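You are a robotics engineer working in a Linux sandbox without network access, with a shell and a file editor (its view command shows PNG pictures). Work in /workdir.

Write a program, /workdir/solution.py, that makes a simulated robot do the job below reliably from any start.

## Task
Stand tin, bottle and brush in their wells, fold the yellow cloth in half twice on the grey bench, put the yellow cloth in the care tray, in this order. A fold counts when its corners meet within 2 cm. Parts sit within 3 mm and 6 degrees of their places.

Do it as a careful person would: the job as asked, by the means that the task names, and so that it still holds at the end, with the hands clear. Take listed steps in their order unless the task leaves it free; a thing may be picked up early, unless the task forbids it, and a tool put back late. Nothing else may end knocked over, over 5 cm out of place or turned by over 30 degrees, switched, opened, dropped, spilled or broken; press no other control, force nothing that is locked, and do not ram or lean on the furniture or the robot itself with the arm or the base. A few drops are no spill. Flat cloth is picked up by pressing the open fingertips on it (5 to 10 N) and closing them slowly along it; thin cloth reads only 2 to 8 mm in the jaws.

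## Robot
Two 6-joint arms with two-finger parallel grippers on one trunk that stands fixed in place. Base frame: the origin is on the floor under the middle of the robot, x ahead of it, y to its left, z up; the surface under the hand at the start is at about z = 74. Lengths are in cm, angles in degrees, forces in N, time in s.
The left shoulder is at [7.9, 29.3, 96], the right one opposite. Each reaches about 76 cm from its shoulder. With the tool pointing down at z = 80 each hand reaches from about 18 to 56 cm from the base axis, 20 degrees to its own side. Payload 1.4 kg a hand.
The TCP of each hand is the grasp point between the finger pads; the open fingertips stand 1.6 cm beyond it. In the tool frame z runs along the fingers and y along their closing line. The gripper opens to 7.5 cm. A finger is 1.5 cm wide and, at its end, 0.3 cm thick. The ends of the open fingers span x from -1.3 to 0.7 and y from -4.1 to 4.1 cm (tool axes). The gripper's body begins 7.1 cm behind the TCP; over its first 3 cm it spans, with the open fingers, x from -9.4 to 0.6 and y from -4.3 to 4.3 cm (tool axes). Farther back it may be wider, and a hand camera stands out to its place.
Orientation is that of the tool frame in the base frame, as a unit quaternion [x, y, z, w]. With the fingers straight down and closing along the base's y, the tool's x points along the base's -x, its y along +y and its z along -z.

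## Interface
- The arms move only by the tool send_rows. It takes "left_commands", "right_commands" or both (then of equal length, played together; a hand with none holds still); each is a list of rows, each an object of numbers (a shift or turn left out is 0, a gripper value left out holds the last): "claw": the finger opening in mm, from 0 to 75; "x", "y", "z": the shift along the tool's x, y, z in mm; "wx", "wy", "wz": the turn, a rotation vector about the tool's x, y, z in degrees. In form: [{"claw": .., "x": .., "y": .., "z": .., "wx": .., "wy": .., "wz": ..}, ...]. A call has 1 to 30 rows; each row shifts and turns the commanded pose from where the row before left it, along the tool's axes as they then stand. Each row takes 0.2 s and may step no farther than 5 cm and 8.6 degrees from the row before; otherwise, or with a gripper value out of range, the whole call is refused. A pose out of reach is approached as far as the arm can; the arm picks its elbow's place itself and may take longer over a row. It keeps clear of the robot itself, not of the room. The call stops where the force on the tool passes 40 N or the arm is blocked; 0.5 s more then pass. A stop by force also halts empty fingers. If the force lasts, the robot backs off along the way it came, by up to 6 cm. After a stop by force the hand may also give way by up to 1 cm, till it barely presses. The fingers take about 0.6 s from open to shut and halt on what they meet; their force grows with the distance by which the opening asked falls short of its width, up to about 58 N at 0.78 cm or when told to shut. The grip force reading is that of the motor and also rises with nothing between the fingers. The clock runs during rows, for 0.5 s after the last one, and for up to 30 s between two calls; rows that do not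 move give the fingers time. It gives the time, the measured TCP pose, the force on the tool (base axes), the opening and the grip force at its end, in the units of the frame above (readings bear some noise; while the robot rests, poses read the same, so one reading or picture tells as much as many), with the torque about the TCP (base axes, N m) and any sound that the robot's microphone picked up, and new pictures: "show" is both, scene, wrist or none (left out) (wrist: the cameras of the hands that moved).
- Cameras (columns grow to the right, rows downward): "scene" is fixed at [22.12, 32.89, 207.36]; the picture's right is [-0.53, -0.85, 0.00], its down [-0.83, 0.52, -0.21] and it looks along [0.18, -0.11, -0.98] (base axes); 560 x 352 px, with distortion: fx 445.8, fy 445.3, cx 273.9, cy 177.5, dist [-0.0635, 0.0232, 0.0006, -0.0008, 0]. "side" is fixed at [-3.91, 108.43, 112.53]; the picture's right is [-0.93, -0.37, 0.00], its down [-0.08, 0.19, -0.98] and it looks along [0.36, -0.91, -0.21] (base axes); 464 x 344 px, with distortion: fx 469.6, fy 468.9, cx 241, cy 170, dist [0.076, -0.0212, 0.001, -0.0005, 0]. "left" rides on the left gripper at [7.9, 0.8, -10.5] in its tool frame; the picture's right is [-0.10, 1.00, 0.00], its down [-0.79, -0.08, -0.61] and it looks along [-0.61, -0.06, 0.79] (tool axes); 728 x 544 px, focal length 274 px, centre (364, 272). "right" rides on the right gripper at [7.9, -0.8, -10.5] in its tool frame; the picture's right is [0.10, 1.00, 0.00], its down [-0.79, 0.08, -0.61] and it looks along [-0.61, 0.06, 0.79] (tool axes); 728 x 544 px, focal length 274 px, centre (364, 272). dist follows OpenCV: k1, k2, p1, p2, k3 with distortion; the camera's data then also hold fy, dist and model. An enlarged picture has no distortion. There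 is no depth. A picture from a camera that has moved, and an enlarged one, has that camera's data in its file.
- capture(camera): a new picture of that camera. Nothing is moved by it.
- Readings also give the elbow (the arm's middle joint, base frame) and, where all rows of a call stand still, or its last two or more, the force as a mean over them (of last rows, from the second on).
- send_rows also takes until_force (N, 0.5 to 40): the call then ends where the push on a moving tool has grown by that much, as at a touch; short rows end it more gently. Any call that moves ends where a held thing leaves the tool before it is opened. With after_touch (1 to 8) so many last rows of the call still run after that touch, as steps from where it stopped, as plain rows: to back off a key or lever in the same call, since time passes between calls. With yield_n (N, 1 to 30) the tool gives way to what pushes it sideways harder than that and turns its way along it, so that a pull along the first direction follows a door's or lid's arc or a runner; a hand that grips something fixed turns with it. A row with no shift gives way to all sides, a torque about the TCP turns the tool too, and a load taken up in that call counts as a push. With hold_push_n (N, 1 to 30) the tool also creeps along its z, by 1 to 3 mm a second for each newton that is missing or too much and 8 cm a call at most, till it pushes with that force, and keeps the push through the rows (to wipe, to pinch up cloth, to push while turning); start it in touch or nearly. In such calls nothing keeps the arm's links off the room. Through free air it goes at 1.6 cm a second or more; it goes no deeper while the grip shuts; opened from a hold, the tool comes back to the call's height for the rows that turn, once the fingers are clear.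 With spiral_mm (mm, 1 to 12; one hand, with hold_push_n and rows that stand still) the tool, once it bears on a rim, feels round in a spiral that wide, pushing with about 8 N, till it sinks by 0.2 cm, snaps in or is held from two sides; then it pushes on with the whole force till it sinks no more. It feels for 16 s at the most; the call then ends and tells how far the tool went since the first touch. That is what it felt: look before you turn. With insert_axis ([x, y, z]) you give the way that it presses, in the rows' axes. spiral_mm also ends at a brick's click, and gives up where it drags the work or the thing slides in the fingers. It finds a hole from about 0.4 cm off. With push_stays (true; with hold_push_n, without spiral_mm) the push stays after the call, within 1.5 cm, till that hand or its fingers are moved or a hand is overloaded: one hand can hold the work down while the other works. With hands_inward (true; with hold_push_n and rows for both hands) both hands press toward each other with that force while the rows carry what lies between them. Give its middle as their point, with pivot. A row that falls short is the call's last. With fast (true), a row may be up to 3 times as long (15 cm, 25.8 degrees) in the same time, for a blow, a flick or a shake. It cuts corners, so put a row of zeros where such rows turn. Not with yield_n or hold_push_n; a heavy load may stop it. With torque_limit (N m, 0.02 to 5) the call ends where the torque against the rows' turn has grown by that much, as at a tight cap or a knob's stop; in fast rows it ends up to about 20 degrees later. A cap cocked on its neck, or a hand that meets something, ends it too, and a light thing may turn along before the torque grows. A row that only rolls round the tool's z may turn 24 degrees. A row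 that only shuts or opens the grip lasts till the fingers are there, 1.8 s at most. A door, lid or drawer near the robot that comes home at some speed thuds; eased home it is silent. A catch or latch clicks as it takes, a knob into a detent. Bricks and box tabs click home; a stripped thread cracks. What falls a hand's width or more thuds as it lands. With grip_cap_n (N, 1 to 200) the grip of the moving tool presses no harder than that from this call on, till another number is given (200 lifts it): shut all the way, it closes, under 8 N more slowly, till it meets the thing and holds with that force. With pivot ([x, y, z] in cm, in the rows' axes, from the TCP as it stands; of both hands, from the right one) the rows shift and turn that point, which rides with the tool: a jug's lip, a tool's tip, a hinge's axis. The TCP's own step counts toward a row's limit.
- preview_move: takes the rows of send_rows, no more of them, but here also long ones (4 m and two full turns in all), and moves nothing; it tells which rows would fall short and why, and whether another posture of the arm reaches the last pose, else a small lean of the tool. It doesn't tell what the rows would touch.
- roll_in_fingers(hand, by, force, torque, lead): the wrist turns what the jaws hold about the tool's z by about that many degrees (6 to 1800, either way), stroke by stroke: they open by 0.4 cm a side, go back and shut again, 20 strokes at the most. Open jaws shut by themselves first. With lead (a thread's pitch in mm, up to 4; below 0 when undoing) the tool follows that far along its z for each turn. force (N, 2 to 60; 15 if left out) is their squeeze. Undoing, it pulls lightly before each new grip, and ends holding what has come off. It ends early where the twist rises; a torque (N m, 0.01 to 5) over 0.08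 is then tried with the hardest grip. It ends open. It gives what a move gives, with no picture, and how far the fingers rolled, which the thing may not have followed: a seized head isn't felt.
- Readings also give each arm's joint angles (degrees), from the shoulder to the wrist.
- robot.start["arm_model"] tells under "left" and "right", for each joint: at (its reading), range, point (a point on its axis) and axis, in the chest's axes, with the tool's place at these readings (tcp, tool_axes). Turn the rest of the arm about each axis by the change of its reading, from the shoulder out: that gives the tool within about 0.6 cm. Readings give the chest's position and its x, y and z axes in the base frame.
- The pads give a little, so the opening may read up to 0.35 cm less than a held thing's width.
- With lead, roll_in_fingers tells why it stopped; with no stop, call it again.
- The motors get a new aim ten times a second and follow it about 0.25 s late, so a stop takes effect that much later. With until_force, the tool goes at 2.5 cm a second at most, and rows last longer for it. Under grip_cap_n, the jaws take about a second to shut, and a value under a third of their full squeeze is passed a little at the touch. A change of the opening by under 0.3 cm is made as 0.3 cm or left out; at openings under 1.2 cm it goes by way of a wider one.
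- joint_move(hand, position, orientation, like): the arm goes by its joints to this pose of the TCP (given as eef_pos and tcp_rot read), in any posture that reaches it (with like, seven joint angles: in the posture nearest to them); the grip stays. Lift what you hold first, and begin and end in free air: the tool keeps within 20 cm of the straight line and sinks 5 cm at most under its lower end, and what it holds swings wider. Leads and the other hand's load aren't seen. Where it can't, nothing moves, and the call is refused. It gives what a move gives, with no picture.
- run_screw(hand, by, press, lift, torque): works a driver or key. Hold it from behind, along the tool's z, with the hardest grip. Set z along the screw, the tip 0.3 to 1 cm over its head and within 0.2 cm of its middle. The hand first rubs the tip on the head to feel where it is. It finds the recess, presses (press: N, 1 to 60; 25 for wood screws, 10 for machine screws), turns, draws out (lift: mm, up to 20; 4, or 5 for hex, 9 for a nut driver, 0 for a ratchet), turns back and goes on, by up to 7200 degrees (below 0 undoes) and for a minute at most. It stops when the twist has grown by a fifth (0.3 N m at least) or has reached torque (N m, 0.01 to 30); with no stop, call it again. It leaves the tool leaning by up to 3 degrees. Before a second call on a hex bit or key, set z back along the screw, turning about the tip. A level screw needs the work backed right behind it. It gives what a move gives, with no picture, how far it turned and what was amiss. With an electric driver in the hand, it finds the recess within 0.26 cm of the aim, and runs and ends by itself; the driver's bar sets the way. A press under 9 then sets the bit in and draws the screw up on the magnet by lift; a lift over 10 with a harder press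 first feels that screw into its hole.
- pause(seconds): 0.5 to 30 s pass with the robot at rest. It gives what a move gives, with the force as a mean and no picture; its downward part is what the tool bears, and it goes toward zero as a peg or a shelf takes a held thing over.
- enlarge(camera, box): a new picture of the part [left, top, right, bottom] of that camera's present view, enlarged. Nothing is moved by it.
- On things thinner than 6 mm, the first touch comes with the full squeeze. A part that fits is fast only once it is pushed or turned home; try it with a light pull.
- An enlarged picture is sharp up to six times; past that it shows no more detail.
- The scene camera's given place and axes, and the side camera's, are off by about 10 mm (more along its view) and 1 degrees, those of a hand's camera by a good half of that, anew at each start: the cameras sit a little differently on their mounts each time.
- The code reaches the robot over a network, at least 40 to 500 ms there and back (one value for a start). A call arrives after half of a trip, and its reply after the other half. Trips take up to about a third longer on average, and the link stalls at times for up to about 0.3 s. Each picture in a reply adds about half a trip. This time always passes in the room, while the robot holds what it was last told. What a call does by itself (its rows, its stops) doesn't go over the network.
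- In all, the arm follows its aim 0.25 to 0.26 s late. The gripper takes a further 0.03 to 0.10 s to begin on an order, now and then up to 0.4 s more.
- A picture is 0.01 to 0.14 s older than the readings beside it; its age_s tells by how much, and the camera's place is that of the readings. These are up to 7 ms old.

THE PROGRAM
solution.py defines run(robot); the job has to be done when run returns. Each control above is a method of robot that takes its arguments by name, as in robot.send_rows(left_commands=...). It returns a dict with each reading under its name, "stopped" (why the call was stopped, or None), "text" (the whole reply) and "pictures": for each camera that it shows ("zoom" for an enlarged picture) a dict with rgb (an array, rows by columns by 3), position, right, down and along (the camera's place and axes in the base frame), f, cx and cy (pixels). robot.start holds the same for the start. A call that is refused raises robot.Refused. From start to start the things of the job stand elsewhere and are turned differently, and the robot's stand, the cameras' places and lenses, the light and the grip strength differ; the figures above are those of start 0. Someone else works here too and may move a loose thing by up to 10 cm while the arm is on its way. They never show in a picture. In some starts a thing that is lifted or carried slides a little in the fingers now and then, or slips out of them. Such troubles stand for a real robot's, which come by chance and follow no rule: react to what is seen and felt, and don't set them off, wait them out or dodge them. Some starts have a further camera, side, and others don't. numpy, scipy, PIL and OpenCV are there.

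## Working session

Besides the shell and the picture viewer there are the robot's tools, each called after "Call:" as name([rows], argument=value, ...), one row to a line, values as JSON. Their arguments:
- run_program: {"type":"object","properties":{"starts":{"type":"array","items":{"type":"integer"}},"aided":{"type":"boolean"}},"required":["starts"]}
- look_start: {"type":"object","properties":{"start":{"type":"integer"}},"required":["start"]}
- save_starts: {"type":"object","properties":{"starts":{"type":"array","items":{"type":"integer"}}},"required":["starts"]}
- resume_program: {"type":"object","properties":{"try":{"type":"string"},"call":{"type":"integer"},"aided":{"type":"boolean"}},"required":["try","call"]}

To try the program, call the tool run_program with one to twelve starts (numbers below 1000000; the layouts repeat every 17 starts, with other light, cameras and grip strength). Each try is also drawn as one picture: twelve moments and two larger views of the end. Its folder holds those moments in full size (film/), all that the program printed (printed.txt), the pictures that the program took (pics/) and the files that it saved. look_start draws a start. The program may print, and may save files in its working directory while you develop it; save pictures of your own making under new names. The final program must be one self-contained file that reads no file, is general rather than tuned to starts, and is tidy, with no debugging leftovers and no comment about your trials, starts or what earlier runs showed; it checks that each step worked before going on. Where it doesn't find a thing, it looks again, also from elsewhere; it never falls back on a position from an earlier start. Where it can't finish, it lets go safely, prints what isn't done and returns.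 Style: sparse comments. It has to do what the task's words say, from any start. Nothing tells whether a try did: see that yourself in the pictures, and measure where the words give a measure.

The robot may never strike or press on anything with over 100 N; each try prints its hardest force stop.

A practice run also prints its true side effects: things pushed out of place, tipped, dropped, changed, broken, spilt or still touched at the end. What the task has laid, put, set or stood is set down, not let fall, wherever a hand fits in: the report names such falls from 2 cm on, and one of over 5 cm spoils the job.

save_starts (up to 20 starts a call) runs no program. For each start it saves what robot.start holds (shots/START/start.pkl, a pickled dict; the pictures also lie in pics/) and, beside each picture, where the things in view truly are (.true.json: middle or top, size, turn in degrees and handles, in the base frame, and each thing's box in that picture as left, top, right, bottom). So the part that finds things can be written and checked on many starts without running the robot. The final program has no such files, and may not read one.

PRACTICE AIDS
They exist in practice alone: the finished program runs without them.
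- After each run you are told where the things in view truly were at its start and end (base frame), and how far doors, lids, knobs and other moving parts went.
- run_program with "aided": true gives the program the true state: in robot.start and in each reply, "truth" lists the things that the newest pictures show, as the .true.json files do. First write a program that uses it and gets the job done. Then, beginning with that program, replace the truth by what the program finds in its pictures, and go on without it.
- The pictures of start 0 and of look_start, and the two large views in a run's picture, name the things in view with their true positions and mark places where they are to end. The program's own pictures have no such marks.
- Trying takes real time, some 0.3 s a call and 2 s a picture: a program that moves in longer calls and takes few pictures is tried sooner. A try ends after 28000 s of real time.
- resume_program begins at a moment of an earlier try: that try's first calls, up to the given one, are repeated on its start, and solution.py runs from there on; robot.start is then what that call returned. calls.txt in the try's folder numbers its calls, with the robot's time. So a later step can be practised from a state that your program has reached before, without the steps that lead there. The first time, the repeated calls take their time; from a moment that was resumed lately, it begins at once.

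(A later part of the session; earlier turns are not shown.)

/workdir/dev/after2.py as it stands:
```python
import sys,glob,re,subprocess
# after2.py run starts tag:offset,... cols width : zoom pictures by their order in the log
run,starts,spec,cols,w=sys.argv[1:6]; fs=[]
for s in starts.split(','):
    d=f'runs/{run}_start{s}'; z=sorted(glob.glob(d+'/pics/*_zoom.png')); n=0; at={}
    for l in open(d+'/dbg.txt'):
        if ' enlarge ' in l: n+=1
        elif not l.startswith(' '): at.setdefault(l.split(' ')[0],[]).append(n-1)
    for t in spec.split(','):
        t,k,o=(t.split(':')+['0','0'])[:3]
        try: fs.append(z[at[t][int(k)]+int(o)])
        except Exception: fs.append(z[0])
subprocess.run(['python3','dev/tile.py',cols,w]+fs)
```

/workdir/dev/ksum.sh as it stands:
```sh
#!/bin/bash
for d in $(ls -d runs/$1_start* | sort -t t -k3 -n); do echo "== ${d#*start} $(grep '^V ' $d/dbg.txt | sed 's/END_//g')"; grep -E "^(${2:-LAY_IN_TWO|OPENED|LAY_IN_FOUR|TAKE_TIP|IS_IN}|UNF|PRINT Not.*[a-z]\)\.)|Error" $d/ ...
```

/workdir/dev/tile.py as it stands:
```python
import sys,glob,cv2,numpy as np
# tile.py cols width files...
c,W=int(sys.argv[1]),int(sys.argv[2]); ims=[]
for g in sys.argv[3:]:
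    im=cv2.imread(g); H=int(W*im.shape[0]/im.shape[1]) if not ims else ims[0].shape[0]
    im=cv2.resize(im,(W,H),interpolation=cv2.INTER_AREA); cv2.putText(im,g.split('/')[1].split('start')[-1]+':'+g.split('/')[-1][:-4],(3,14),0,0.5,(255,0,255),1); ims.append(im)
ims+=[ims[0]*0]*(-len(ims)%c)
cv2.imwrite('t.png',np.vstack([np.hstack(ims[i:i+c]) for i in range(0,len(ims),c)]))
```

Call:
run_program(starts=[0,1,2,3,4,5,6,7,9,12,14,16], aided=true)

```text
start 0: the program ran to its end; ended at 328 s after 258 calls; force stops 0; side effects: none; picture: runs/067_start0/film.png
truly, at the start (base frame, cm): green wax tin middle [28.4, 0.7, 75.2], turned -108.0 degrees; wooden polishing brush middle [29.3, -17.4, 75.4], turned 47.0 degrees; leather cream bottle middle [30.2, -25.4, 77.4], turned -87.0 degrees; yellow cloth middle [41.6, 27.6, 74.1], its own corners [[28.5, 45.5, 74.1], [23.9, 15.6, 74.1], [53.9, 10.4, 74.1], [58.4, 40.3, 74.1]], 100% lying open; grey bench top [63.8, 0.3, 74.0], turned -90.0 degrees; care tray top [47.5, -7.0, 74.6], turned -90.0 degrees; wooden care tray middle [47.5, -14.2, 75.2], turned -90.0 degrees
truly, at the end (base frame, cm): green wax tin middle [28.4, 0.7, 75.2], turned -108.0 degrees; wooden polishing brush middle [29.3, -17.4, 75.4], turned 47.0 degrees; leather cream bottle middle [30.2, -25.4, 77.4], turned -87.0 degrees; yellow cloth middle [47.6, -6.5, 75.1], its own corners [[39.7, 1.0, 74.8], [40.4, 0.7, 75.8], [40.5, -1.9, 76.5], [40.0, 0.6, 74.7]], 26% lying open; grey bench top [63.8, 0.3, 74.0], turned -90.0 degrees; care tray top [47.5, -7.0, 74.6], turned -90.0 degrees; wooden care tray middle [47.5, -14.2, 75.2], turned -90.0 degrees

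start 1: the program ran to its end; ended at 313 s after 232 calls; force stops 0; side effects: none; picture: runs/067_start1/film.png
truly, at the start (base frame, cm): green wax tin middle [38.7, -9.0, 75.2], turned -86.0 degrees; wooden polishing brush middle [40.3, -30.0, 75.4], turned 2.0 degrees; leather cream bottle middle [38.3, -39.3, 77.4], turned -66.0 degrees; yellow cloth middle [53.2, 15.3, 74.1], its own corners [[37.3, 30.7, 74.1], [37.8, 0.5, 74.1], [68.2, 0.4, 74.1], [67.6, 30.7, 74.1]], 100% lying open; grey bench top [73.7, -9.7, 74.0], turned -90.0 degrees; care tray top [57.5, -17.0, 74.6], turned -90.0 degrees; wooden care tray middle [57.5, -24.2, 75.2], turned -90.0 degrees
truly, at the end (base frame, cm): green wax tin middle [38.7, -9.0, 75.2], turned -86.0 degrees; wooden polishing brush middle [40.3, -30.0, 75.4], turned 2.0 degrees; leather cream bottle middle [38.3, -39.3, 77.4], turned -66.0 degrees; yellow cloth middle [59.3, -17.1, 75.3], its own corners [[53.0, -7.6, 75.6], [52.9, -11.1, 75.0], [53.2, -10.4, 75.0], [50.4, -11.6, 74.7]], 28% lying open; grey bench top [73.7, -9.7, 74.0], turned -90.0 degrees; care tray top [57.5, -17.0, 74.6], turned -90.0 degrees; glue brush middle [14.2, 70.6, 76.3], turned -170.0 degrees; white charger middle [27.7, 81.8, 86.6], turned -90.0 degrees; glue-caked board middle [-8.3, 79.6, 77.0], turned -179.0 degrees; wooden care tray middle [57.5, -24.2, 75.2], turned -90.0 degrees

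start 2: the program ran to its end; ended at 446 s after 288 calls; force stops 0; side effects: none; picture: runs/067_start2/film.png
truly, at the start (base frame, cm): green wax tin middle [35.9, -5.9, 75.2], turned -87.0 degrees; wooden polishing brush middle [34.9, -18.1, 75.4], turned 150.0 degrees; leather cream bottle middle [33.8, -34.1, 77.4], turned -108.0 degrees; yellow cloth middle [53.1, 21.5, 74.1], its own corners [[38.0, 37.8, 74.1], [36.9, 7.5, 74.1], [67.3, 5.8, 74.1], [68.4, 36.1, 74.1]], 100% lying open; grey bench top [68.7, -4.7, 74.0], turned -90.0 degrees; care tray top [52.5, -12.0, 74.6], turned -90.0 degrees; wooden care tray middle [52.5, -19.2, 75.2], turned -90.0 degrees
truly, at the end (base frame, cm): green wax tin middle [35.9, -5.9, 75.2], turned -87.0 degrees; wooden polishing brush middle [34.9, -18.1, 75.4], turned 150.0 degrees; leather cream bottle middle [33.8, -34.1, 77.4], turned -108.0 degrees; yellow cloth middle [54.0, -11.9, 75.3], its own corners [[48.1, -3.2, 75.0], [47.4, -5.5, 76.7], [46.7, -4.5, 74.7], [47.1, -5.7, 74.9]], 26% lying open; grey bench top [68.7, -4.7, 74.0], turned -90.0 degrees; care tray top [52.5, -12.0, 74.6], turned -90.0 degrees; glue brush middle [9.2, 75.6, 76.3], turned -170.0 degrees; white charger middle [22.7, 86.8, 86.6], turned -90.0 degrees; wooden care tray middle [52.5, -19.2, 75.2], turned -90.0 degrees
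truly, parts that move: brown mailer right front ear turns from 90 (shut) to 0 (open) degrees: -0 at the start, -0 to -0 on the way, -0 at the end; brown mailer front wall turns from 90 (shut) to 0 (open) degrees: 0 at the start, 0 to 0 on the way, 0 at the end; brown mailer right inner wall turns from 90 (shut) to 0 (open) degrees: 0 at the start, 0 to 0 on the way, 0 at the end

start 3: the program ran to its end; ended at 402 s after 276 calls; force stops 0; side effects: none; picture: runs/067_start3/film.png
truly, at the start (base frame, cm): green wax tin middle [37.1, -15.5, 75.2], turned -101.0 degrees; wooden polishing brush middle [39.1, -28.6, 75.4], turned -126.0 degrees; leather cream bottle middle [42.6, -36.1, 77.4], turned -73.0 degrees; yellow cloth middle [54.0, 18.8, 74.1], its own corners [[37.0, 33.1, 74.1], [39.7, 2.9, 74.1], [70.0, 5.0, 74.1], [67.3, 35.2, 74.1]], 100% lying open; grey bench top [73.7, -9.7, 74.0], turned -90.0 degrees; care tray top [57.5, -17.0, 74.6], turned -90.0 degrees; wooden care tray middle [57.5, -24.2, 75.2], turned -90.0 degrees
truly, at the end (base frame, cm): green wax tin middle [37.1, -15.5, 75.2], turned -101.0 degrees; wooden polishing brush middle [39.1, -28.6, 75.4], turned -126.0 degrees; leather cream bottle middle [42.6, -36.1, 77.4], turned -73.0 degrees; yellow cloth middle [58.9, -16.3, 75.2], its own corners [[52.2, -9.2, 75.8], [52.5, -9.2, 74.8], [53.0, -7.3, 74.8], [55.8, -7.1, 75.4]], 27% lying open; grey bench top [73.7, -9.7, 74.0], turned -90.0 degrees; care tray top [57.5, -17.0, 74.6], turned -90.0 degrees; glue brush middle [14.2, 70.6, 76.3], turned -170.0 degrees; white charger middle [27.7, 81.8, 86.6], turned -90.0 degrees; crusted glue pot middle [-8.1, 79.6, 81.3], turned 180.0 degrees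; glue-caked board middle [-8.3, 79.6, 77.0], turned -179.0 degrees; wooden care tray middle [57.5, -24.2, 75.2], turned -90.0 degrees

start 4: the program ran to its end; ended at 410 s after 265 calls; force stops 0; side effects: none; picture: runs/067_start4/film.png
truly, at the start (base frame, cm): green wax tin middle [39.8, -11.7, 75.2], turned -80.0 degrees; wooden polishing brush middle [40.3, -25.4, 75.4], turned -136.0 degrees; leather cream bottle middle [42.4, -36.7, 77.4], turned -73.0 degrees; yellow cloth middle [53.2, 19.4, 74.1], its own corners [[37.5, 35.1, 74.1], [37.6, 4.8, 74.1], [67.9, 4.3, 74.1], [67.9, 34.5, 74.1]], 100% lying open; grey bench top [73.7, -9.7, 74.0], turned -90.0 degrees; care tray top [57.5, -17.0, 74.6], turned -90.0 degrees; wooden care tray middle [57.5, -24.2, 75.2], turned -90.0 degrees
truly, at the end (base frame, cm): green wax tin middle [39.8, -11.7, 75.2], turned -80.0 degrees; wooden polishing brush middle [40.3, -25.4, 75.4], turned -136.0 degrees; leather cream bottle middle [42.4, -36.7, 77.4], turned -73.0 degrees; yellow cloth middle [58.5, -15.9, 75.1], its own corners [[51.6, -7.9, 74.8], [52.0, -8.3, 75.4], [51.9, -10.2, 76.5], [51.5, -8.0, 74.7]], 25% lying open; grey bench top [73.7, -9.7, 74.0], turned -90.0 degrees; care tray top [57.5, -17.0, 74.6], turned -90.0 degrees; glue brush middle [14.2, 70.6, 76.3], turned -170.0 degrees; white charger middle [27.7, 81.8, 86.6], turned -90.0 degrees; crusted glue pot middle [-8.1, 79.6, 81.3], turned 180.0 degrees; wooden care tray middle [57.5, -24.2, 75.2], turned -90.0 degrees; glue-caked board middle [-8.3, 79.6, 77.0], turned -179.0 degrees

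start 5: the program ran to its end; ended at 292 s after 229 calls; force stops 0; side effects: none; picture: runs/067_start5/film.png
truly, at the start (base frame, cm): green wax tin middle [39.3, -16.3, 75.2], turned -105.0 degrees; wooden polishing brush middle [40.0, -29.9, 75.4], turned 47.0 degrees; leather cream bottle middle [40.9, -39.4, 77.4], turned -84.0 degrees; yellow cloth middle [54.2, 11.4, 74.1], its own corners [[38.5, 27.0, 74.1], [38.6, -3.2, 74.1], [69.0, -3.7, 74.1], [68.9, 26.6, 74.1]], 100% lying open; grey bench top [73.7, -9.7, 74.0], turned -90.0 degrees; care tray top [57.5, -17.0, 74.6], turned -90.0 degrees
truly, at the end (base frame, cm): green wax tin middle [39.3, -16.3, 75.2], turned -105.0 degrees; wooden polishing brush middle [40.0, -29.9, 75.4], turned 47.0 degrees; leather cream bottle middle [40.9, -39.4, 77.4], turned -84.0 degrees; yellow cloth middle [57.6, -15.5, 75.2], its own corners [[51.7, -6.8, 79.9], [53.1, -11.1, 74.9], [53.5, -10.5, 74.9], [47.7, -8.6, 75.8]], 33% lying open; grey bench top [73.7, -9.7, 74.0], turned -90.0 degrees; care tray top [57.5, -17.0, 74.6], turned -90.0 degrees; glue brush middle [14.2, 70.6, 76.3], turned -170.0 degrees; white charger middle [27.7, 81.8, 86.6], turned -90.0 degrees; crusted glue pot middle [-8.1, 79.6, 81.3], turned 180.0 degrees; glue-caked board middle [-8.3, 79.6, 77.0], turned -179.0 degrees

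start 6: the program ran to its end; ended at 425 s after 289 calls; force stops 0; side effects: none; picture: runs/067_start6/film.png
truly, at the start (base frame, cm): green wax tin middle [35.3, -5.2, 75.2], turned -113.0 degrees; wooden polishing brush middle [34.1, -18.5, 75.4], turned -114.0 degrees; leather cream bottle middle [36.0, -28.0, 77.4], turned -86.0 degrees; yellow cloth middle [53.0, 25.0, 74.1], its own corners [[33.6, 35.8, 74.1], [42.0, 6.7, 74.1], [71.3, 14.5, 74.1], [63.0, 43.6, 74.1]], 100% lying open; grey bench top [68.8, 0.3, 74.0], turned -90.0 degrees; care tray top [52.5, -7.0, 74.6], turned -90.0 degrees; wooden care tray middle [52.5, -14.2, 75.2], turned -90.0 degrees
truly, at the end (base frame, cm): green wax tin middle [35.3, -5.2, 75.2], turned -113.0 degrees; wooden polishing brush middle [34.1, -18.5, 75.4], turned -114.0 degrees; leather cream bottle middle [36.0, -28.0, 77.4], turned -86.0 degrees; yellow cloth middle [53.5, -6.3, 75.3], its own corners [[46.8, 2.6, 75.2], [46.0, 0.0, 75.9], [46.2, -0.1, 74.7], [46.9, -0.8, 75.1]], 28% lying open; grey bench top [68.8, 0.3, 74.0], turned -90.0 degrees; care tray top [52.5, -7.0, 74.6], turned -90.0 degrees

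start 7: the program ran to its end; ended at 346 s after 272 calls; force stops 0; side effects: none; picture: runs/067_start7/film.png
truly, at the start (base frame, cm): green wax tin middle [39.6, -16.5, 75.2], turned -90.0 degrees; wooden polishing brush middle [39.1, -28.1, 75.4], turned 129.0 degrees; leather cream bottle middle [39.2, -36.9, 77.4], turned -101.0 degrees; yellow cloth middle [55.9, 14.1, 74.1], its own corners [[36.8, 25.4, 74.1], [44.4, -3.9, 74.1], [74.0, 3.2, 74.1], [66.4, 32.5, 74.1]], 100% lying open; grey bench top [73.7, -9.7, 74.0], turned -90.0 degrees; care tray top [57.5, -17.0, 74.6], turned -90.0 degrees
truly, at the end (base frame, cm): green wax tin middle [39.6, -16.5, 75.2], turned -90.0 degrees; wooden polishing brush middle [39.1, -28.1, 75.4], turned 129.0 degrees; leather cream bottle middle [39.2, -36.9, 77.4], turned -101.0 degrees; yellow cloth middle [59.0, -15.8, 75.2], its own corners [[52.5, -8.3, 75.3], [53.1, -8.6, 74.9], [52.7, -7.2, 74.8], [55.6, -6.9, 76.2]], 28% lying open; grey bench top [73.7, -9.7, 74.0], turned -90.0 degrees; care tray top [57.5, -17.0, 74.6], turned -90.0 degrees; glue brush middle [14.2, 70.6, 76.3], turned -170.0 degrees; white charger middle [27.7, 81.8, 86.6], turned -90.0 degrees; crusted glue pot middle [-8.1, 79.6, 81.3], turned 180.0 degrees; glue-caked board middle [-8.3, 79.6, 77.0], turned -179.0 degrees; wooden care tray middle [57.5, -24.2, 75.2], turned -90.0 degrees

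start 9: the program ran to its end; ended at 408 s after 261 calls; force stops 0; side effects: none; picture: runs/067_start9/film.png
truly, at the start (base frame, cm): green wax tin middle [27.8, -16.7, 75.2], turned -108.0 degrees; wooden polishing brush middle [30.3, -30.4, 75.4], turned 147.0 degrees; leather cream bottle middle [28.3, -40.7, 77.4], turned -88.0 degrees; yellow cloth middle [46.8, 11.5, 74.1], its own corners [[34.3, 29.8, 74.1], [28.7, 0.1, 74.1], [58.5, -6.1, 74.1], [64.0, 23.6, 74.1]], 100% lying open; grey bench top [63.7, -14.7, 74.0], turned -90.0 degrees; care tray top [47.5, -22.0, 74.6], turned -90.0 degrees; wooden care tray middle [47.5, -29.2, 75.2], turned -90.0 degrees
truly, at the end (base frame, cm): green wax tin middle [27.8, -16.7, 75.2], turned -108.0 degrees; wooden polishing brush middle [30.3, -30.4, 75.4], turned 147.0 degrees; leather cream bottle middle [28.3, -40.7, 77.4], turned -88.0 degrees; yellow cloth middle [48.4, -21.2, 75.1], its own corners [[42.8, -12.4, 74.9], [42.6, -13.6, 76.7], [42.2, -15.0, 76.5], [42.9, -12.4, 74.7]], 26% lying open; grey bench top [63.7, -14.7, 74.0], turned -90.0 degrees; care tray top [47.5, -22.0, 74.6], turned -90.0 degrees; glue brush middle [4.2, 65.6, 76.3], turned -170.0 degrees; wooden care tray middle [47.5, -29.2, 75.2], turned -90.0 degrees; crusted glue pot middle [-18.1, 74.6, 81.3], turned 180.0 degrees; glue-caked board middle [-18.3, 74.6, 77.0], turned -179.0 degrees; thread spool middle [15.4, 93.3, 79.6], turned 180.0 degrees

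start 12: the program ran to its end; ended at 315 s after 219 calls; force stops 0; side effects: none; picture: runs/067_start12/film.png
truly, at the start (base frame, cm): green wax tin middle [28.6, -11.1, 75.2], turned -91.0 degrees; wooden polishing brush middle [27.0, -20.4, 75.4], turned -164.0 degrees; leather cream bottle middle [27.4, -34.0, 77.4], turned -68.0 degrees; yellow cloth middle [40.5, 13.2, 74.1], its own corners [[24.7, 28.8, 74.1], [25.0, -1.5, 74.1], [55.3, -1.8, 74.1], [55.1, 28.5, 74.1]], 100% lying open; grey bench top [63.7, -9.7, 74.0], turned -90.0 degrees; care tray top [47.5, -17.0, 74.6], turned -90.0 degrees; wooden care tray middle [47.5, -24.2, 75.2], turned -90.0 degrees
truly, at the end (base frame, cm): green wax tin middle [28.6, -11.1, 75.2], turned -91.0 degrees; wooden polishing brush middle [27.0, -20.4, 75.4], turned -164.0 degrees; leather cream bottle middle [27.4, -34.0, 77.4], turned -68.0 degrees; yellow cloth middle [48.5, -17.2, 75.2], its own corners [[43.0, -7.5, 75.4], [44.1, -9.3, 74.9], [44.5, -9.1, 75.0], [39.7, -11.3, 74.8]], 27% lying open; grey bench top [63.7, -9.7, 74.0], turned -90.0 degrees; care tray top [47.5, -17.0, 74.6], turned -90.0 degrees; white charger middle [17.7, 81.8, 86.6], turned -90.0 degrees; wooden care tray middle [47.5, -24.2, 75.2], turned -90.0 degrees

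start 14: the program ran to its end; ended at 489 s after 289 calls; force stops 0; side effects: none; picture: runs/067_start14/film.png
truly, at the start (base frame, cm): green wax tin middle [34.4, -5.9, 75.2], turned -117.0 degrees; wooden polishing brush middle [36.1, -17.8, 75.4], turned -19.0 degrees; leather cream bottle middle [37.7, -32.2, 77.4], turned -96.0 degrees; yellow cloth middle [48.2, 19.6, 74.1], its own corners [[31.8, 34.5, 74.1], [33.3, 4.3, 74.1], [63.7, 5.2, 74.1], [62.1, 35.5, 74.1]], 100% lying open; grey bench top [68.7, -4.7, 74.0], turned -90.0 degrees; care tray top [52.5, -12.0, 74.6], turned -90.0 degrees; wooden care tray middle [52.5, -19.2, 75.2], turned -90.0 degrees
truly, at the end (base frame, cm): green wax tin middle [34.4, -5.9, 75.2], turned -117.0 degrees; wooden polishing brush middle [36.1, -17.8, 75.4], turned -19.0 degrees; leather cream bottle middle [37.7, -32.2, 77.4], turned -96.0 degrees; yellow cloth middle [54.0, -11.2, 75.2], its own corners [[48.5, -2.3, 76.0], [49.3, -3.2, 75.7], [47.4, -3.7, 74.7], [47.7, -3.7, 74.8]], 27% lying open; grey bench top [68.7, -4.7, 74.0], turned -90.0 degrees; care tray top [52.5, -12.0, 74.6], turned -90.0 degrees; glue brush middle [9.2, 75.6, 76.3], turned -170.0 degrees; white charger middle [22.7, 86.8, 86.6], turned -90.0 degrees; wooden care tray middle [52.5, -19.2, 75.2], turned -90.0 degrees

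start 16: the program ran to its end; ended at 440 s after 281 calls; force stops 0; side effects: none; picture: runs/067_start16/film.png
truly, at the start (base frame, cm): green wax tin middle [40.1, -14.1, 75.2], turned -82.0 degrees; wooden polishing brush middle [39.8, -29.2, 75.4], turned -110.0 degrees; leather cream bottle middle [41.8, -39.3, 77.4], turned -67.0 degrees; yellow cloth middle [57.4, 11.6, 74.1], its own corners [[41.8, 27.4, 74.1], [41.7, -2.9, 74.1], [72.0, -3.6, 74.1], [72.2, 26.6, 74.1]], 100% lying open; grey bench top [73.7, -14.7, 74.0], turned -90.0 degrees; care tray top [57.5, -22.0, 74.6], turned -90.0 degrees; wooden care tray middle [57.5, -29.2, 75.2], turned -90.0 degrees
truly, at the end (base frame, cm): green wax tin middle [40.1, -14.1, 75.2], turned -82.0 degrees; wooden polishing brush middle [39.8, -29.2, 75.4], turned -110.0 degrees; leather cream bottle middle [41.8, -39.3, 77.4], turned -67.0 degrees; yellow cloth middle [58.7, -22.4, 75.4], its own corners [[50.4, -17.3, 74.8], [48.8, -18.1, 75.1], [54.1, -13.6, 74.7], [56.6, -12.6, 75.1]], 29% lying open; grey bench top [73.7, -14.7, 74.0], turned -90.0 degrees; care tray top [57.5, -22.0, 74.6], turned -90.0 degrees; wooden care tray middle [57.5, -29.2, 75.2], turned -90.0 degrees
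```

```bash
cd /workdir && dev/ksum.sh 067 "LAY_IN_TWO|PAT|TURN_STRIP|SHUT|HANG|LAID|OPENED|FOLD_OVER|FOLD_AGAIN|TURN_STACK|TAKE_TIP|IS_IN|SHORT"
```

```text
== 0 V METHOD=direct ASIDE=0.4 FIRST_TURN=0 DEPTH=3.7
TWO -0.0 0.1 0.2 0.7 0.9 0.5
PAT -0.2 -0.0 0.1 -0.3 0.6 0.2
TURN_STRIP L 0.1 0.2 0.1 R 0.6 0.5 0.2 dir 14 28.7 21.6
SHUT 0.89 0.38 T -0.6 1.7 2.1 B -1.2 1.8 -0.2 low T-B 0.2 0.1 0.1
LAID LT 0.3 0.5 0.2 RT -2.4 -1.5 3.9 RB -4.3 -2.1 1.5 max 5.4
OPENED LT 0.2 0.6 0.2 RT 0.3 0.2 1.0 RB -1.9 -0.9 2.2 max 3.3
FOLD_OVER LT 0.2 0.6 0.2 RT 0.3 0.2 0.9 RB -1.4 -0.7 2.1 max 2.8
FOLD_AGAIN None LT 0.2 0.6 0.2 RT 0.3 0.2 0.9 RB -1.4 -0.7 2.1 max 2.8 18 14.9 15.2
TURN_STACK LT -0.4 0.4 0.2 RT -0.1 0.3 1.0 RB 0.2 -1.6 2.1 max 2.8
TIP 0.26 LT -0.5 0.3 0.1 RT -0.0 0.2 1.1 RB 0.4 -1.9 2.1 max 3.1
TRAY None LT -0.3 0.4 0.1 RT 0.4 0.1 1.1 RB 0.5 -2.5 1.8 max 3.5 at -7.3 14.3 1.5
== 1 V METHOD=hang ASIDE=0.0 FIRST_TURN=0 DEPTH=3.7
TWO -1.1 -0.9 0.2 0.4 0.1 0.2
PAT -1.6 -1.1 0.1 0.4 0.2 0.2
TURN_STRIP L -0.8 1.4 0.2 R 0.1 -0.4 0.2 dir 13 35.4 8.8
SHUT 0.38 0.39 T -0.2 1.2 0.4 B -0.2 1.7 -0.1 low T-B -0.5 1.8 0.3
HANG 0.36 0.38 T 0.0 1.5 0.3 B 0.0 2.0 -0.3 low T-B -0.4 2.8 1.9
LAID LT 2.5 4.1 0.9 RT 6.3 2.5 3.0 RB 6.3 2.9 2.5 max 7.4
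TWO 2.5 4.3 0.6 -0.2 -0.4 0.2
FOLD_AGAIN None LT 2.5 4.3 0.6 RT 3.3 2.8 0.6 RB 3.5 3.2 0.4 max 5.0 7 15.0 15.9
TIP 0.36 LT 2.5 4.2 0.6 RT 3.5 2.2 0.6 RB 3.6 2.7 0.3 max 4.9
TRAY None LT 2.6 4.0 0.9 RT 2.5 0.5 0.3 RB 2.8 1.2 0.3 max 4.9 at -5.1 14.0 1.1
== 2 V METHOD=direct ASIDE=0.4 FIRST_TURN=90 DEPTH=3.7
TWO 0.9 0.0 0.3 0.2 0.5 0.2
PAT 0.4 -0.1 0.2 -0.3 0.5 0.0
TURN_STRIP L -0.1 -0.4 0.2 R 0.3 0.3 0.0 dir 14 27.9 13.6
SHUT 0.4 0.42 T -0.1 0.9 2.5 B -0.1 1.6 0.1 low T-B -0.3 -0.4 0.2
LAID LT -0.1 -0.5 0.2 RT -1.4 -2.3 4.0 RB -2.5 -1.9 1.7 max 4.8
OPENED LT -0.2 -0.4 0.2 RT 0.7 -1.5 4.1 RB -1.2 -1.2 2.7 max 4.4
FOLD_OVER LT -0.2 -0.3 0.2 RT 2.7 -0.3 0.1 RB -0.8 -0.7 2.1 max 4.1
FOLD_AGAIN None LT -0.2 -0.3 0.2 RT 2.7 -0.3 0.1 RB -0.8 -0.7 2.1 max 4.1 14 14.6 15.4
TURN_STACK LT 0.3 -0.3 0.2 RT 1.0 2.4 0.0 RB 0.4 -0.8 2.1 max 3.9
TIP 0.35 LT 0.2 -0.3 0.2 RT 1.3 2.3 0.0 RB 0.4 -0.2 2.0 max 3.3
TRAY None LT 0.4 -1.2 0.2 RT 1.4 1.3 0.3 RB 0.7 -1.0 2.0 max 2.9 at -5.2 14.5 1.3
== 3 V METHOD=hang ASIDE=0.0 FIRST_TURN=90 DEPTH=3.7
TWO 0.8 -0.2 0.2 0.5 0.1 0.3
PAT 0.1 -0.2 0.2 -0.1 0.1 0.1
TURN_STRIP L -0.2 -0.1 0.2 R -0.1 0.2 0.1 dir 16 35.3 7.5
SHUT 0.62 0.73 T -0.2 1.8 1.5 B -0.3 1.7 -0.0 low T-B -0.2 -0.0 0.2
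HANG 0.36 0.39 T 0.3 1.6 1.7 B 0.3 1.9 -0.6 low T-B 0.4 0.5 1.3
LAID LT 2.7 0.7 0.2 RT 4.2 -0.8 4.6 RB 4.2 -0.5 2.3 max 6.3
TWO 2.7 0.7 0.1 -0.2 -0.3 0.9
FOLD_AGAIN None LT 2.7 0.7 0.1 RT -0.2 -0.8 1.1 RB -0.0 -0.5 0.2 max 3.4 0 15.1 15.1
TIP 0.31 LT 2.7 -0.0 0.2 RT 0.1 -0.8 1.0 RB -0.0 -0.6 0.2 max 2.8
TRAY None LT 2.8 0.2 0.6 RT -0.8 -1.9 1.0 RB -0.5 -1.9 0.0 max 4.2 at -4.1 16.0 1.2
== 4 V METHOD=direct ASIDE=0.4 FIRST_TURN=0 DEPTH=4.4
TWO 0.3 0.2 0.1 0.4 0.9 0.3
PAT -0.1 0.2 0.2 -0.5 1.1 0.1
TURN_STRIP L 0.5 0.1 0.1 R 0.8 0.7 0.0 dir 14 31.6 10.2
SHUT 0.43 0.35 T -0.1 0.7 2.8 B 0.1 1.4 0.1 low T-B 0.5 -0.1 0.1
LAID LT 0.3 0.4 0.1 RT -1.9 -2.8 4.5 RB -3.1 -2.2 2.0 max 5.9
OPENED LT 0.3 0.4 0.1 RT 0.0 0.0 1.1 RB -2.3 -1.3 1.8 max 3.5
FOLD_OVER LT 0.2 0.5 0.1 RT 0.1 0.1 0.9 RB -1.0 -1.1 2.0 max 2.8
FOLD_AGAIN None LT 0.2 0.5 0.1 RT 0.1 0.1 0.9 RB -1.0 -1.1 2.0 max 2.8 41 15.4 14.6
TURN_STACK LT -0.1 0.5 0.1 RT 0.0 0.0 0.8 RB 0.1 -1.6 2.0 max 2.8
TIP 0.34 LT -0.2 0.4 0.1 RT 0.1 0.1 0.7 RB 0.2 -1.5 2.0 max 2.7
TRAY None LT 0.1 0.1 0.1 RT 0.5 -0.3 0.7 RB 0.4 -2.2 1.8 max 2.9 at -5.7 15.6 1.3
== 5 V METHOD=hang ASIDE=0.0 FIRST_TURN=0 DEPTH=4.4
TWO -1.1 -0.6 0.0 0.4 0.3 0.3
PAT -1.5 -0.6 0.0 0.0 0.4 0.2
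TURN_STRIP L -0.5 1.3 0.1 R 0.3 -0.0 0.2 dir 16 37.1 9.7
SHUT 0.32 0.79 T 0.0 1.7 0.6 B 0.1 1.8 0.1 low T-B 0.0 1.4 0.0
HANG 0.32 0.32 T 0.3 2.0 0.5 B 0.3 2.2 -0.1 low T-B 0.2 2.2 1.9
LAID LT 2.5 2.6 1.3 RT 3.1 0.8 3.5 RB 3.2 1.0 2.9 max 4.7
TWO 2.6 2.5 1.3 -0.5 -0.9 0.1
FOLD_AGAIN None LT 2.6 2.5 1.3 RT 0.7 -0.5 0.2 RB 1.2 0.4 0.1 max 3.8 6 16.0 14.5
TIP 0.47 LT 1.6 2.7 1.1 RT 0.9 -0.4 0.2 RB 1.4 0.5 0.1 max 3.3
TRAY None False LT 4.0 1.8 4.1 RT 5.4 -2.5 -0.9 RB 5.8 -1.9 -0.9 max 6.7 at -6.0 15.0 2.4
PRINT Not done put the cloth in the tray the cloth does not lie within the tray.
== 6 V METHOD=direct ASIDE=0.4 FIRST_TURN=90 DEPTH=4.4
TWO 1.2 0.1 1.0 0.4 0.6 0.2
PAT 1.1 0.2 0.6 -0.6 0.7 -0.1
TURN_STRIP L 0.6 -1.0 0.6 R 0.4 0.7 0.0 dir 14 30.1 18.2
SHUT 0.48 0.68 T -0.3 2.1 -0.0 B 0.1 0.8 -0.1 low T-B -0.2 -0.8 0.6
LAID LT -0.0 -0.8 0.8 RT -3.5 -1.3 2.0 RB -2.8 -2.3 1.8 max 4.2
OPENED LT -0.0 -0.7 0.7 RT -1.8 -0.3 3.2 RB -2.6 -1.9 2.5 max 4.1
FOLD_OVER LT -0.0 -0.6 0.4 RT 2.3 0.9 0.7 RB 0.6 0.4 2.5 max 2.8
FOLD_AGAIN None LT -0.0 -0.6 0.4 RT 2.3 0.9 0.7 RB 0.6 0.4 2.5 max 2.8 25 14.8 16.0
TURN_STACK LT 0.5 -0.4 0.4 RT 0.3 2.7 0.3 RB -0.3 0.7 1.3 max 3.1
TIP 0.34 LT 0.4 -0.4 0.3 RT 0.6 2.9 0.2 RB -0.3 0.9 1.0 max 3.3
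TRAY None LT 0.7 -0.7 0.4 RT 0.6 2.7 0.5 RB -0.2 0.1 1.2 max 3.4 at -6.0 14.6 1.2
== 7 V METHOD=hang ASIDE=0.0 FIRST_TURN=90 DEPTH=4.4
TWO 1.1 -0.2 0.3 0.5 0.3 0.3
PAT 0.5 -0.3 0.2 -0.4 0.3 0.1
TURN_STRIP L 0.0 -0.6 0.2 R 0.1 0.5 0.1 dir 17 33.4 9.8
SHUT 0.45 0.41 T -0.7 2.3 0.2 B -0.1 1.3 -0.2 low T-B -0.4 -0.4 0.2
HANG 0.45 0.4 T -0.4 2.8 0.2 B 0.3 1.8 -0.2 low T-B 0.3 1.1 2.0
LAID LT 2.8 1.2 0.6 RT 4.5 1.4 3.2 RB 5.0 0.5 2.7 max 5.7
TWO 2.8 1.2 0.5 -0.7 -0.2 0.0
FOLD_AGAIN None LT 2.8 1.2 0.5 RT 0.5 -0.8 0.2 RB 1.2 -0.6 0.2 max 3.1 5 14.8 15.7
TIP 0.38 LT 2.9 0.9 0.5 RT 0.5 -0.6 0.5 RB 1.2 -0.6 0.2 max 3.1
TRAY None LT 2.9 0.3 1.4 RT -0.2 -1.1 0.5 RB 0.4 -1.4 0.1 max 3.5 at -4.0 16.4 1.3
== 9 V METHOD=direct ASIDE=0.4 FIRST_TURN=0 DEPTH=5.0
TWO 0.0 -0.1 0.2 -0.1 0.7 0.1
PAT -0.3 -0.1 0.1 -0.3 0.7 0.1
TURN_STRIP L 0.1 0.3 0.2 R 0.6 0.5 0.0 dir 15 29.1 7.5
SHUT 0.36 0.47 T 0.2 1.5 1.5 B 0.1 0.8 0.7 low T-B 0.1 0.3 0.2
LAID LT 0.2 0.4 0.2 RT -4.8 -0.8 3.5 RB -4.8 -1.5 2.7 max 6.1
OPENED LT 0.2 0.4 0.2 RT -3.8 -0.2 2.5 RB -3.9 -0.1 2.4 max 4.7
FOLD_OVER LT 0.1 0.5 0.1 RT -1.2 0.5 1.9 RB -2.0 0.4 1.9 max 2.8
FOLD_AGAIN None LT 0.1 0.5 0.1 RT -1.2 0.5 1.9 RB -2.0 0.4 1.9 max 2.8 12 14.7 14.7
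TURN_STACK LT -0.4 0.3 0.2 RT -0.8 -0.9 2.0 RB -1.2 -2.0 1.8 max 2.9
TIP 0.36 LT -0.4 0.3 0.2 RT -0.7 -1.0 2.0 RB -1.0 -2.2 1.8 max 3.0
TRAY None LT -0.1 -0.0 0.2 RT -0.3 -1.2 2.0 RB -0.6 -2.6 1.8 max 3.2 at -4.9 15.8 1.7
== 12 V METHOD=hang ASIDE=0.0 FIRST_TURN=0 DEPTH=5.0
TWO -1.4 -0.9 0.0 0.6 -0.1 0.3
PAT -1.6 -0.8 0.0 0.3 0.0 0.2
TURN_STRIP L -0.9 1.4 0.0 R 0.0 -0.2 0.2 dir 13 28.9 12.3
SHUT 0.55 0.33 T -0.1 1.8 1.6 B -0.2 1.9 0.6 low T-B -0.6 1.6 0.0
HANG 0.33 0.33 T 0.6 1.6 1.4 B 0.6 1.8 0.4 low T-B 1.5 3.3 2.0
LAID LT 3.1 4.0 0.7 RT 7.7 3.0 4.2 RB 7.7 3.2 3.1 max 9.2
TWO 3.1 4.2 0.0 -0.4 -0.3 -0.1
FOLD_AGAIN None LT 3.1 4.2 0.0 RT 3.8 3.2 0.1 RB 4.2 3.5 0.2 max 5.5 6 15.1 16.1
TIP 0.41 LT 3.1 4.2 0.0 RT 3.9 3.2 0.1 RB 4.3 3.5 0.2 max 5.5
TRAY None LT 3.3 3.8 0.6 RT 4.4 2.0 0.1 RB 4.8 2.2 0.2 max 5.3 at -4.7 14.9 1.0
== 14 V METHOD=direct ASIDE=0.4 FIRST_TURN=90 DEPTH=5.0
TWO 0.5 0.1 0.3 -0.2 0.6 0.2
PAT 0.3 0.1 0.1 -0.8 0.6 -0.2
TURN_STRIP L 0.5 -0.1 0.2 R 0.4 0.9 -0.2 dir 14 28.1 13.6
SHUT 0.34 0.31 T 0.0 2.0 0.9 B 0.0 0.7 -0.1 low T-B 0.4 -0.2 0.1
LAID LT 0.4 -0.0 0.1 RT -3.2 -1.4 2.7 RB -3.2 -2.7 1.7 max 4.8
OPENED LT 0.4 -0.0 0.1 RT -1.9 -0.7 1.7 RB -3.1 -2.7 1.0 max 4.5
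FOLD_OVER LT 0.4 -0.1 0.1 RT 1.7 0.3 1.5 RB -2.7 -3.1 1.8 max 5.6
FOLD_AGAIN None LT 0.4 -0.1 0.1 RT 1.7 0.3 1.5 RB -2.7 -3.1 1.8 max 5.6 19 15.2 15.0
TURN_STACK LT 0.1 0.3 0.1 RT 0.3 2.1 1.0 RB 2.4 1.5 0.8 max 2.9
TIP 0.31 LT 0.2 0.2 0.1 RT 0.8 2.0 1.0 RB 2.4 1.2 0.8 max 2.8
TRAY None LT 0.3 -0.0 0.1 RT 1.1 1.4 1.3 RB 1.9 0.5 1.0 max 2.2 at -4.3 16.0 1.3
== 16 V METHOD=hang ASIDE=0.0 FIRST_TURN=90 DEPTH=5.0
TWO -0.3 -0.1 0.2 0.2 0.2 0.2
PAT -0.5 -0.1 0.0 -0.3 0.3 0.1
TURN_STRIP L -0.2 0.4 0.0 R 0.1 0.3 0.1 dir 15 33.2 7.6
SHUT 0.55 0.84 T 0.7 1.8 1.1 B 0.5 1.2 1.0 low T-B -0.0 0.4 0.1
HANG 0.32 0.34 T 1.3 2.8 1.1 B 1.2 2.2 0.8 low T-B 1.0 -1.3 0.5
LAID LT 2.4 -0.4 0.0 RT 3.6 -1.8 3.9 RB 3.5 -2.3 3.6 max 5.6
TWO 2.4 -0.3 0.0 -0.9 0.5 1.2
FOLD_AGAIN None LT 2.4 -0.3 0.0 RT -0.4 -2.4 1.4 RB 0.5 -2.9 0.2 max 3.8 -3 17.5 12.6
TIP 0.34 LT 2.4 0.0 0.0 RT -1.4 -3.2 0.1 RB -2.3 -3.8 0.0 max 6.0
TRAY None LT 2.5 1.0 0.4 RT -3.7 -3.7 0.1 RB -5.3 -4.6 0.4 max 9.5 at -5.0 13.8 0.9
```

```bash
cd /workdir && python3 dev/after2.py 067 0,2,4,6,9,14,1,3,5,7,12,16 TOP 4 400; ls -la t.png
```

```text
-rw-r--r-- 1 agent agent 1795353 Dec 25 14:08 t.png
```

View /workdir/t.png

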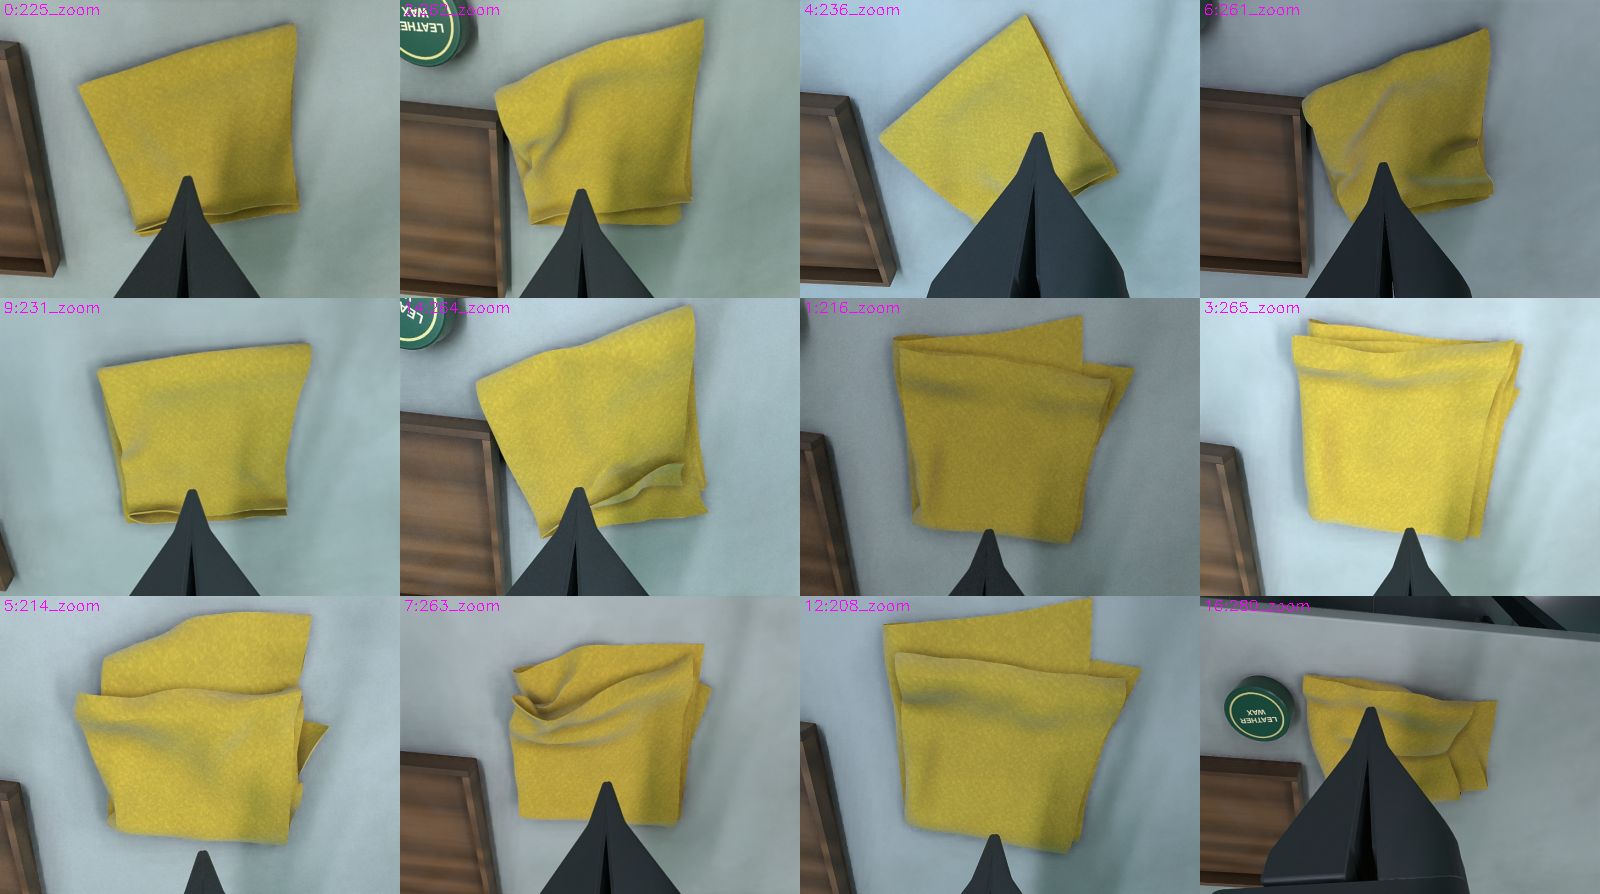

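```bash
cd /workdir && python3 dev/after2.py 067 0,4,9,2 SHUT,LAID,OPENED,FOLD_OVER 4 450; ls -la t.png
```

```text
-rw-r--r-- 1 agent agent 2812948 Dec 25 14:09 t.png
```

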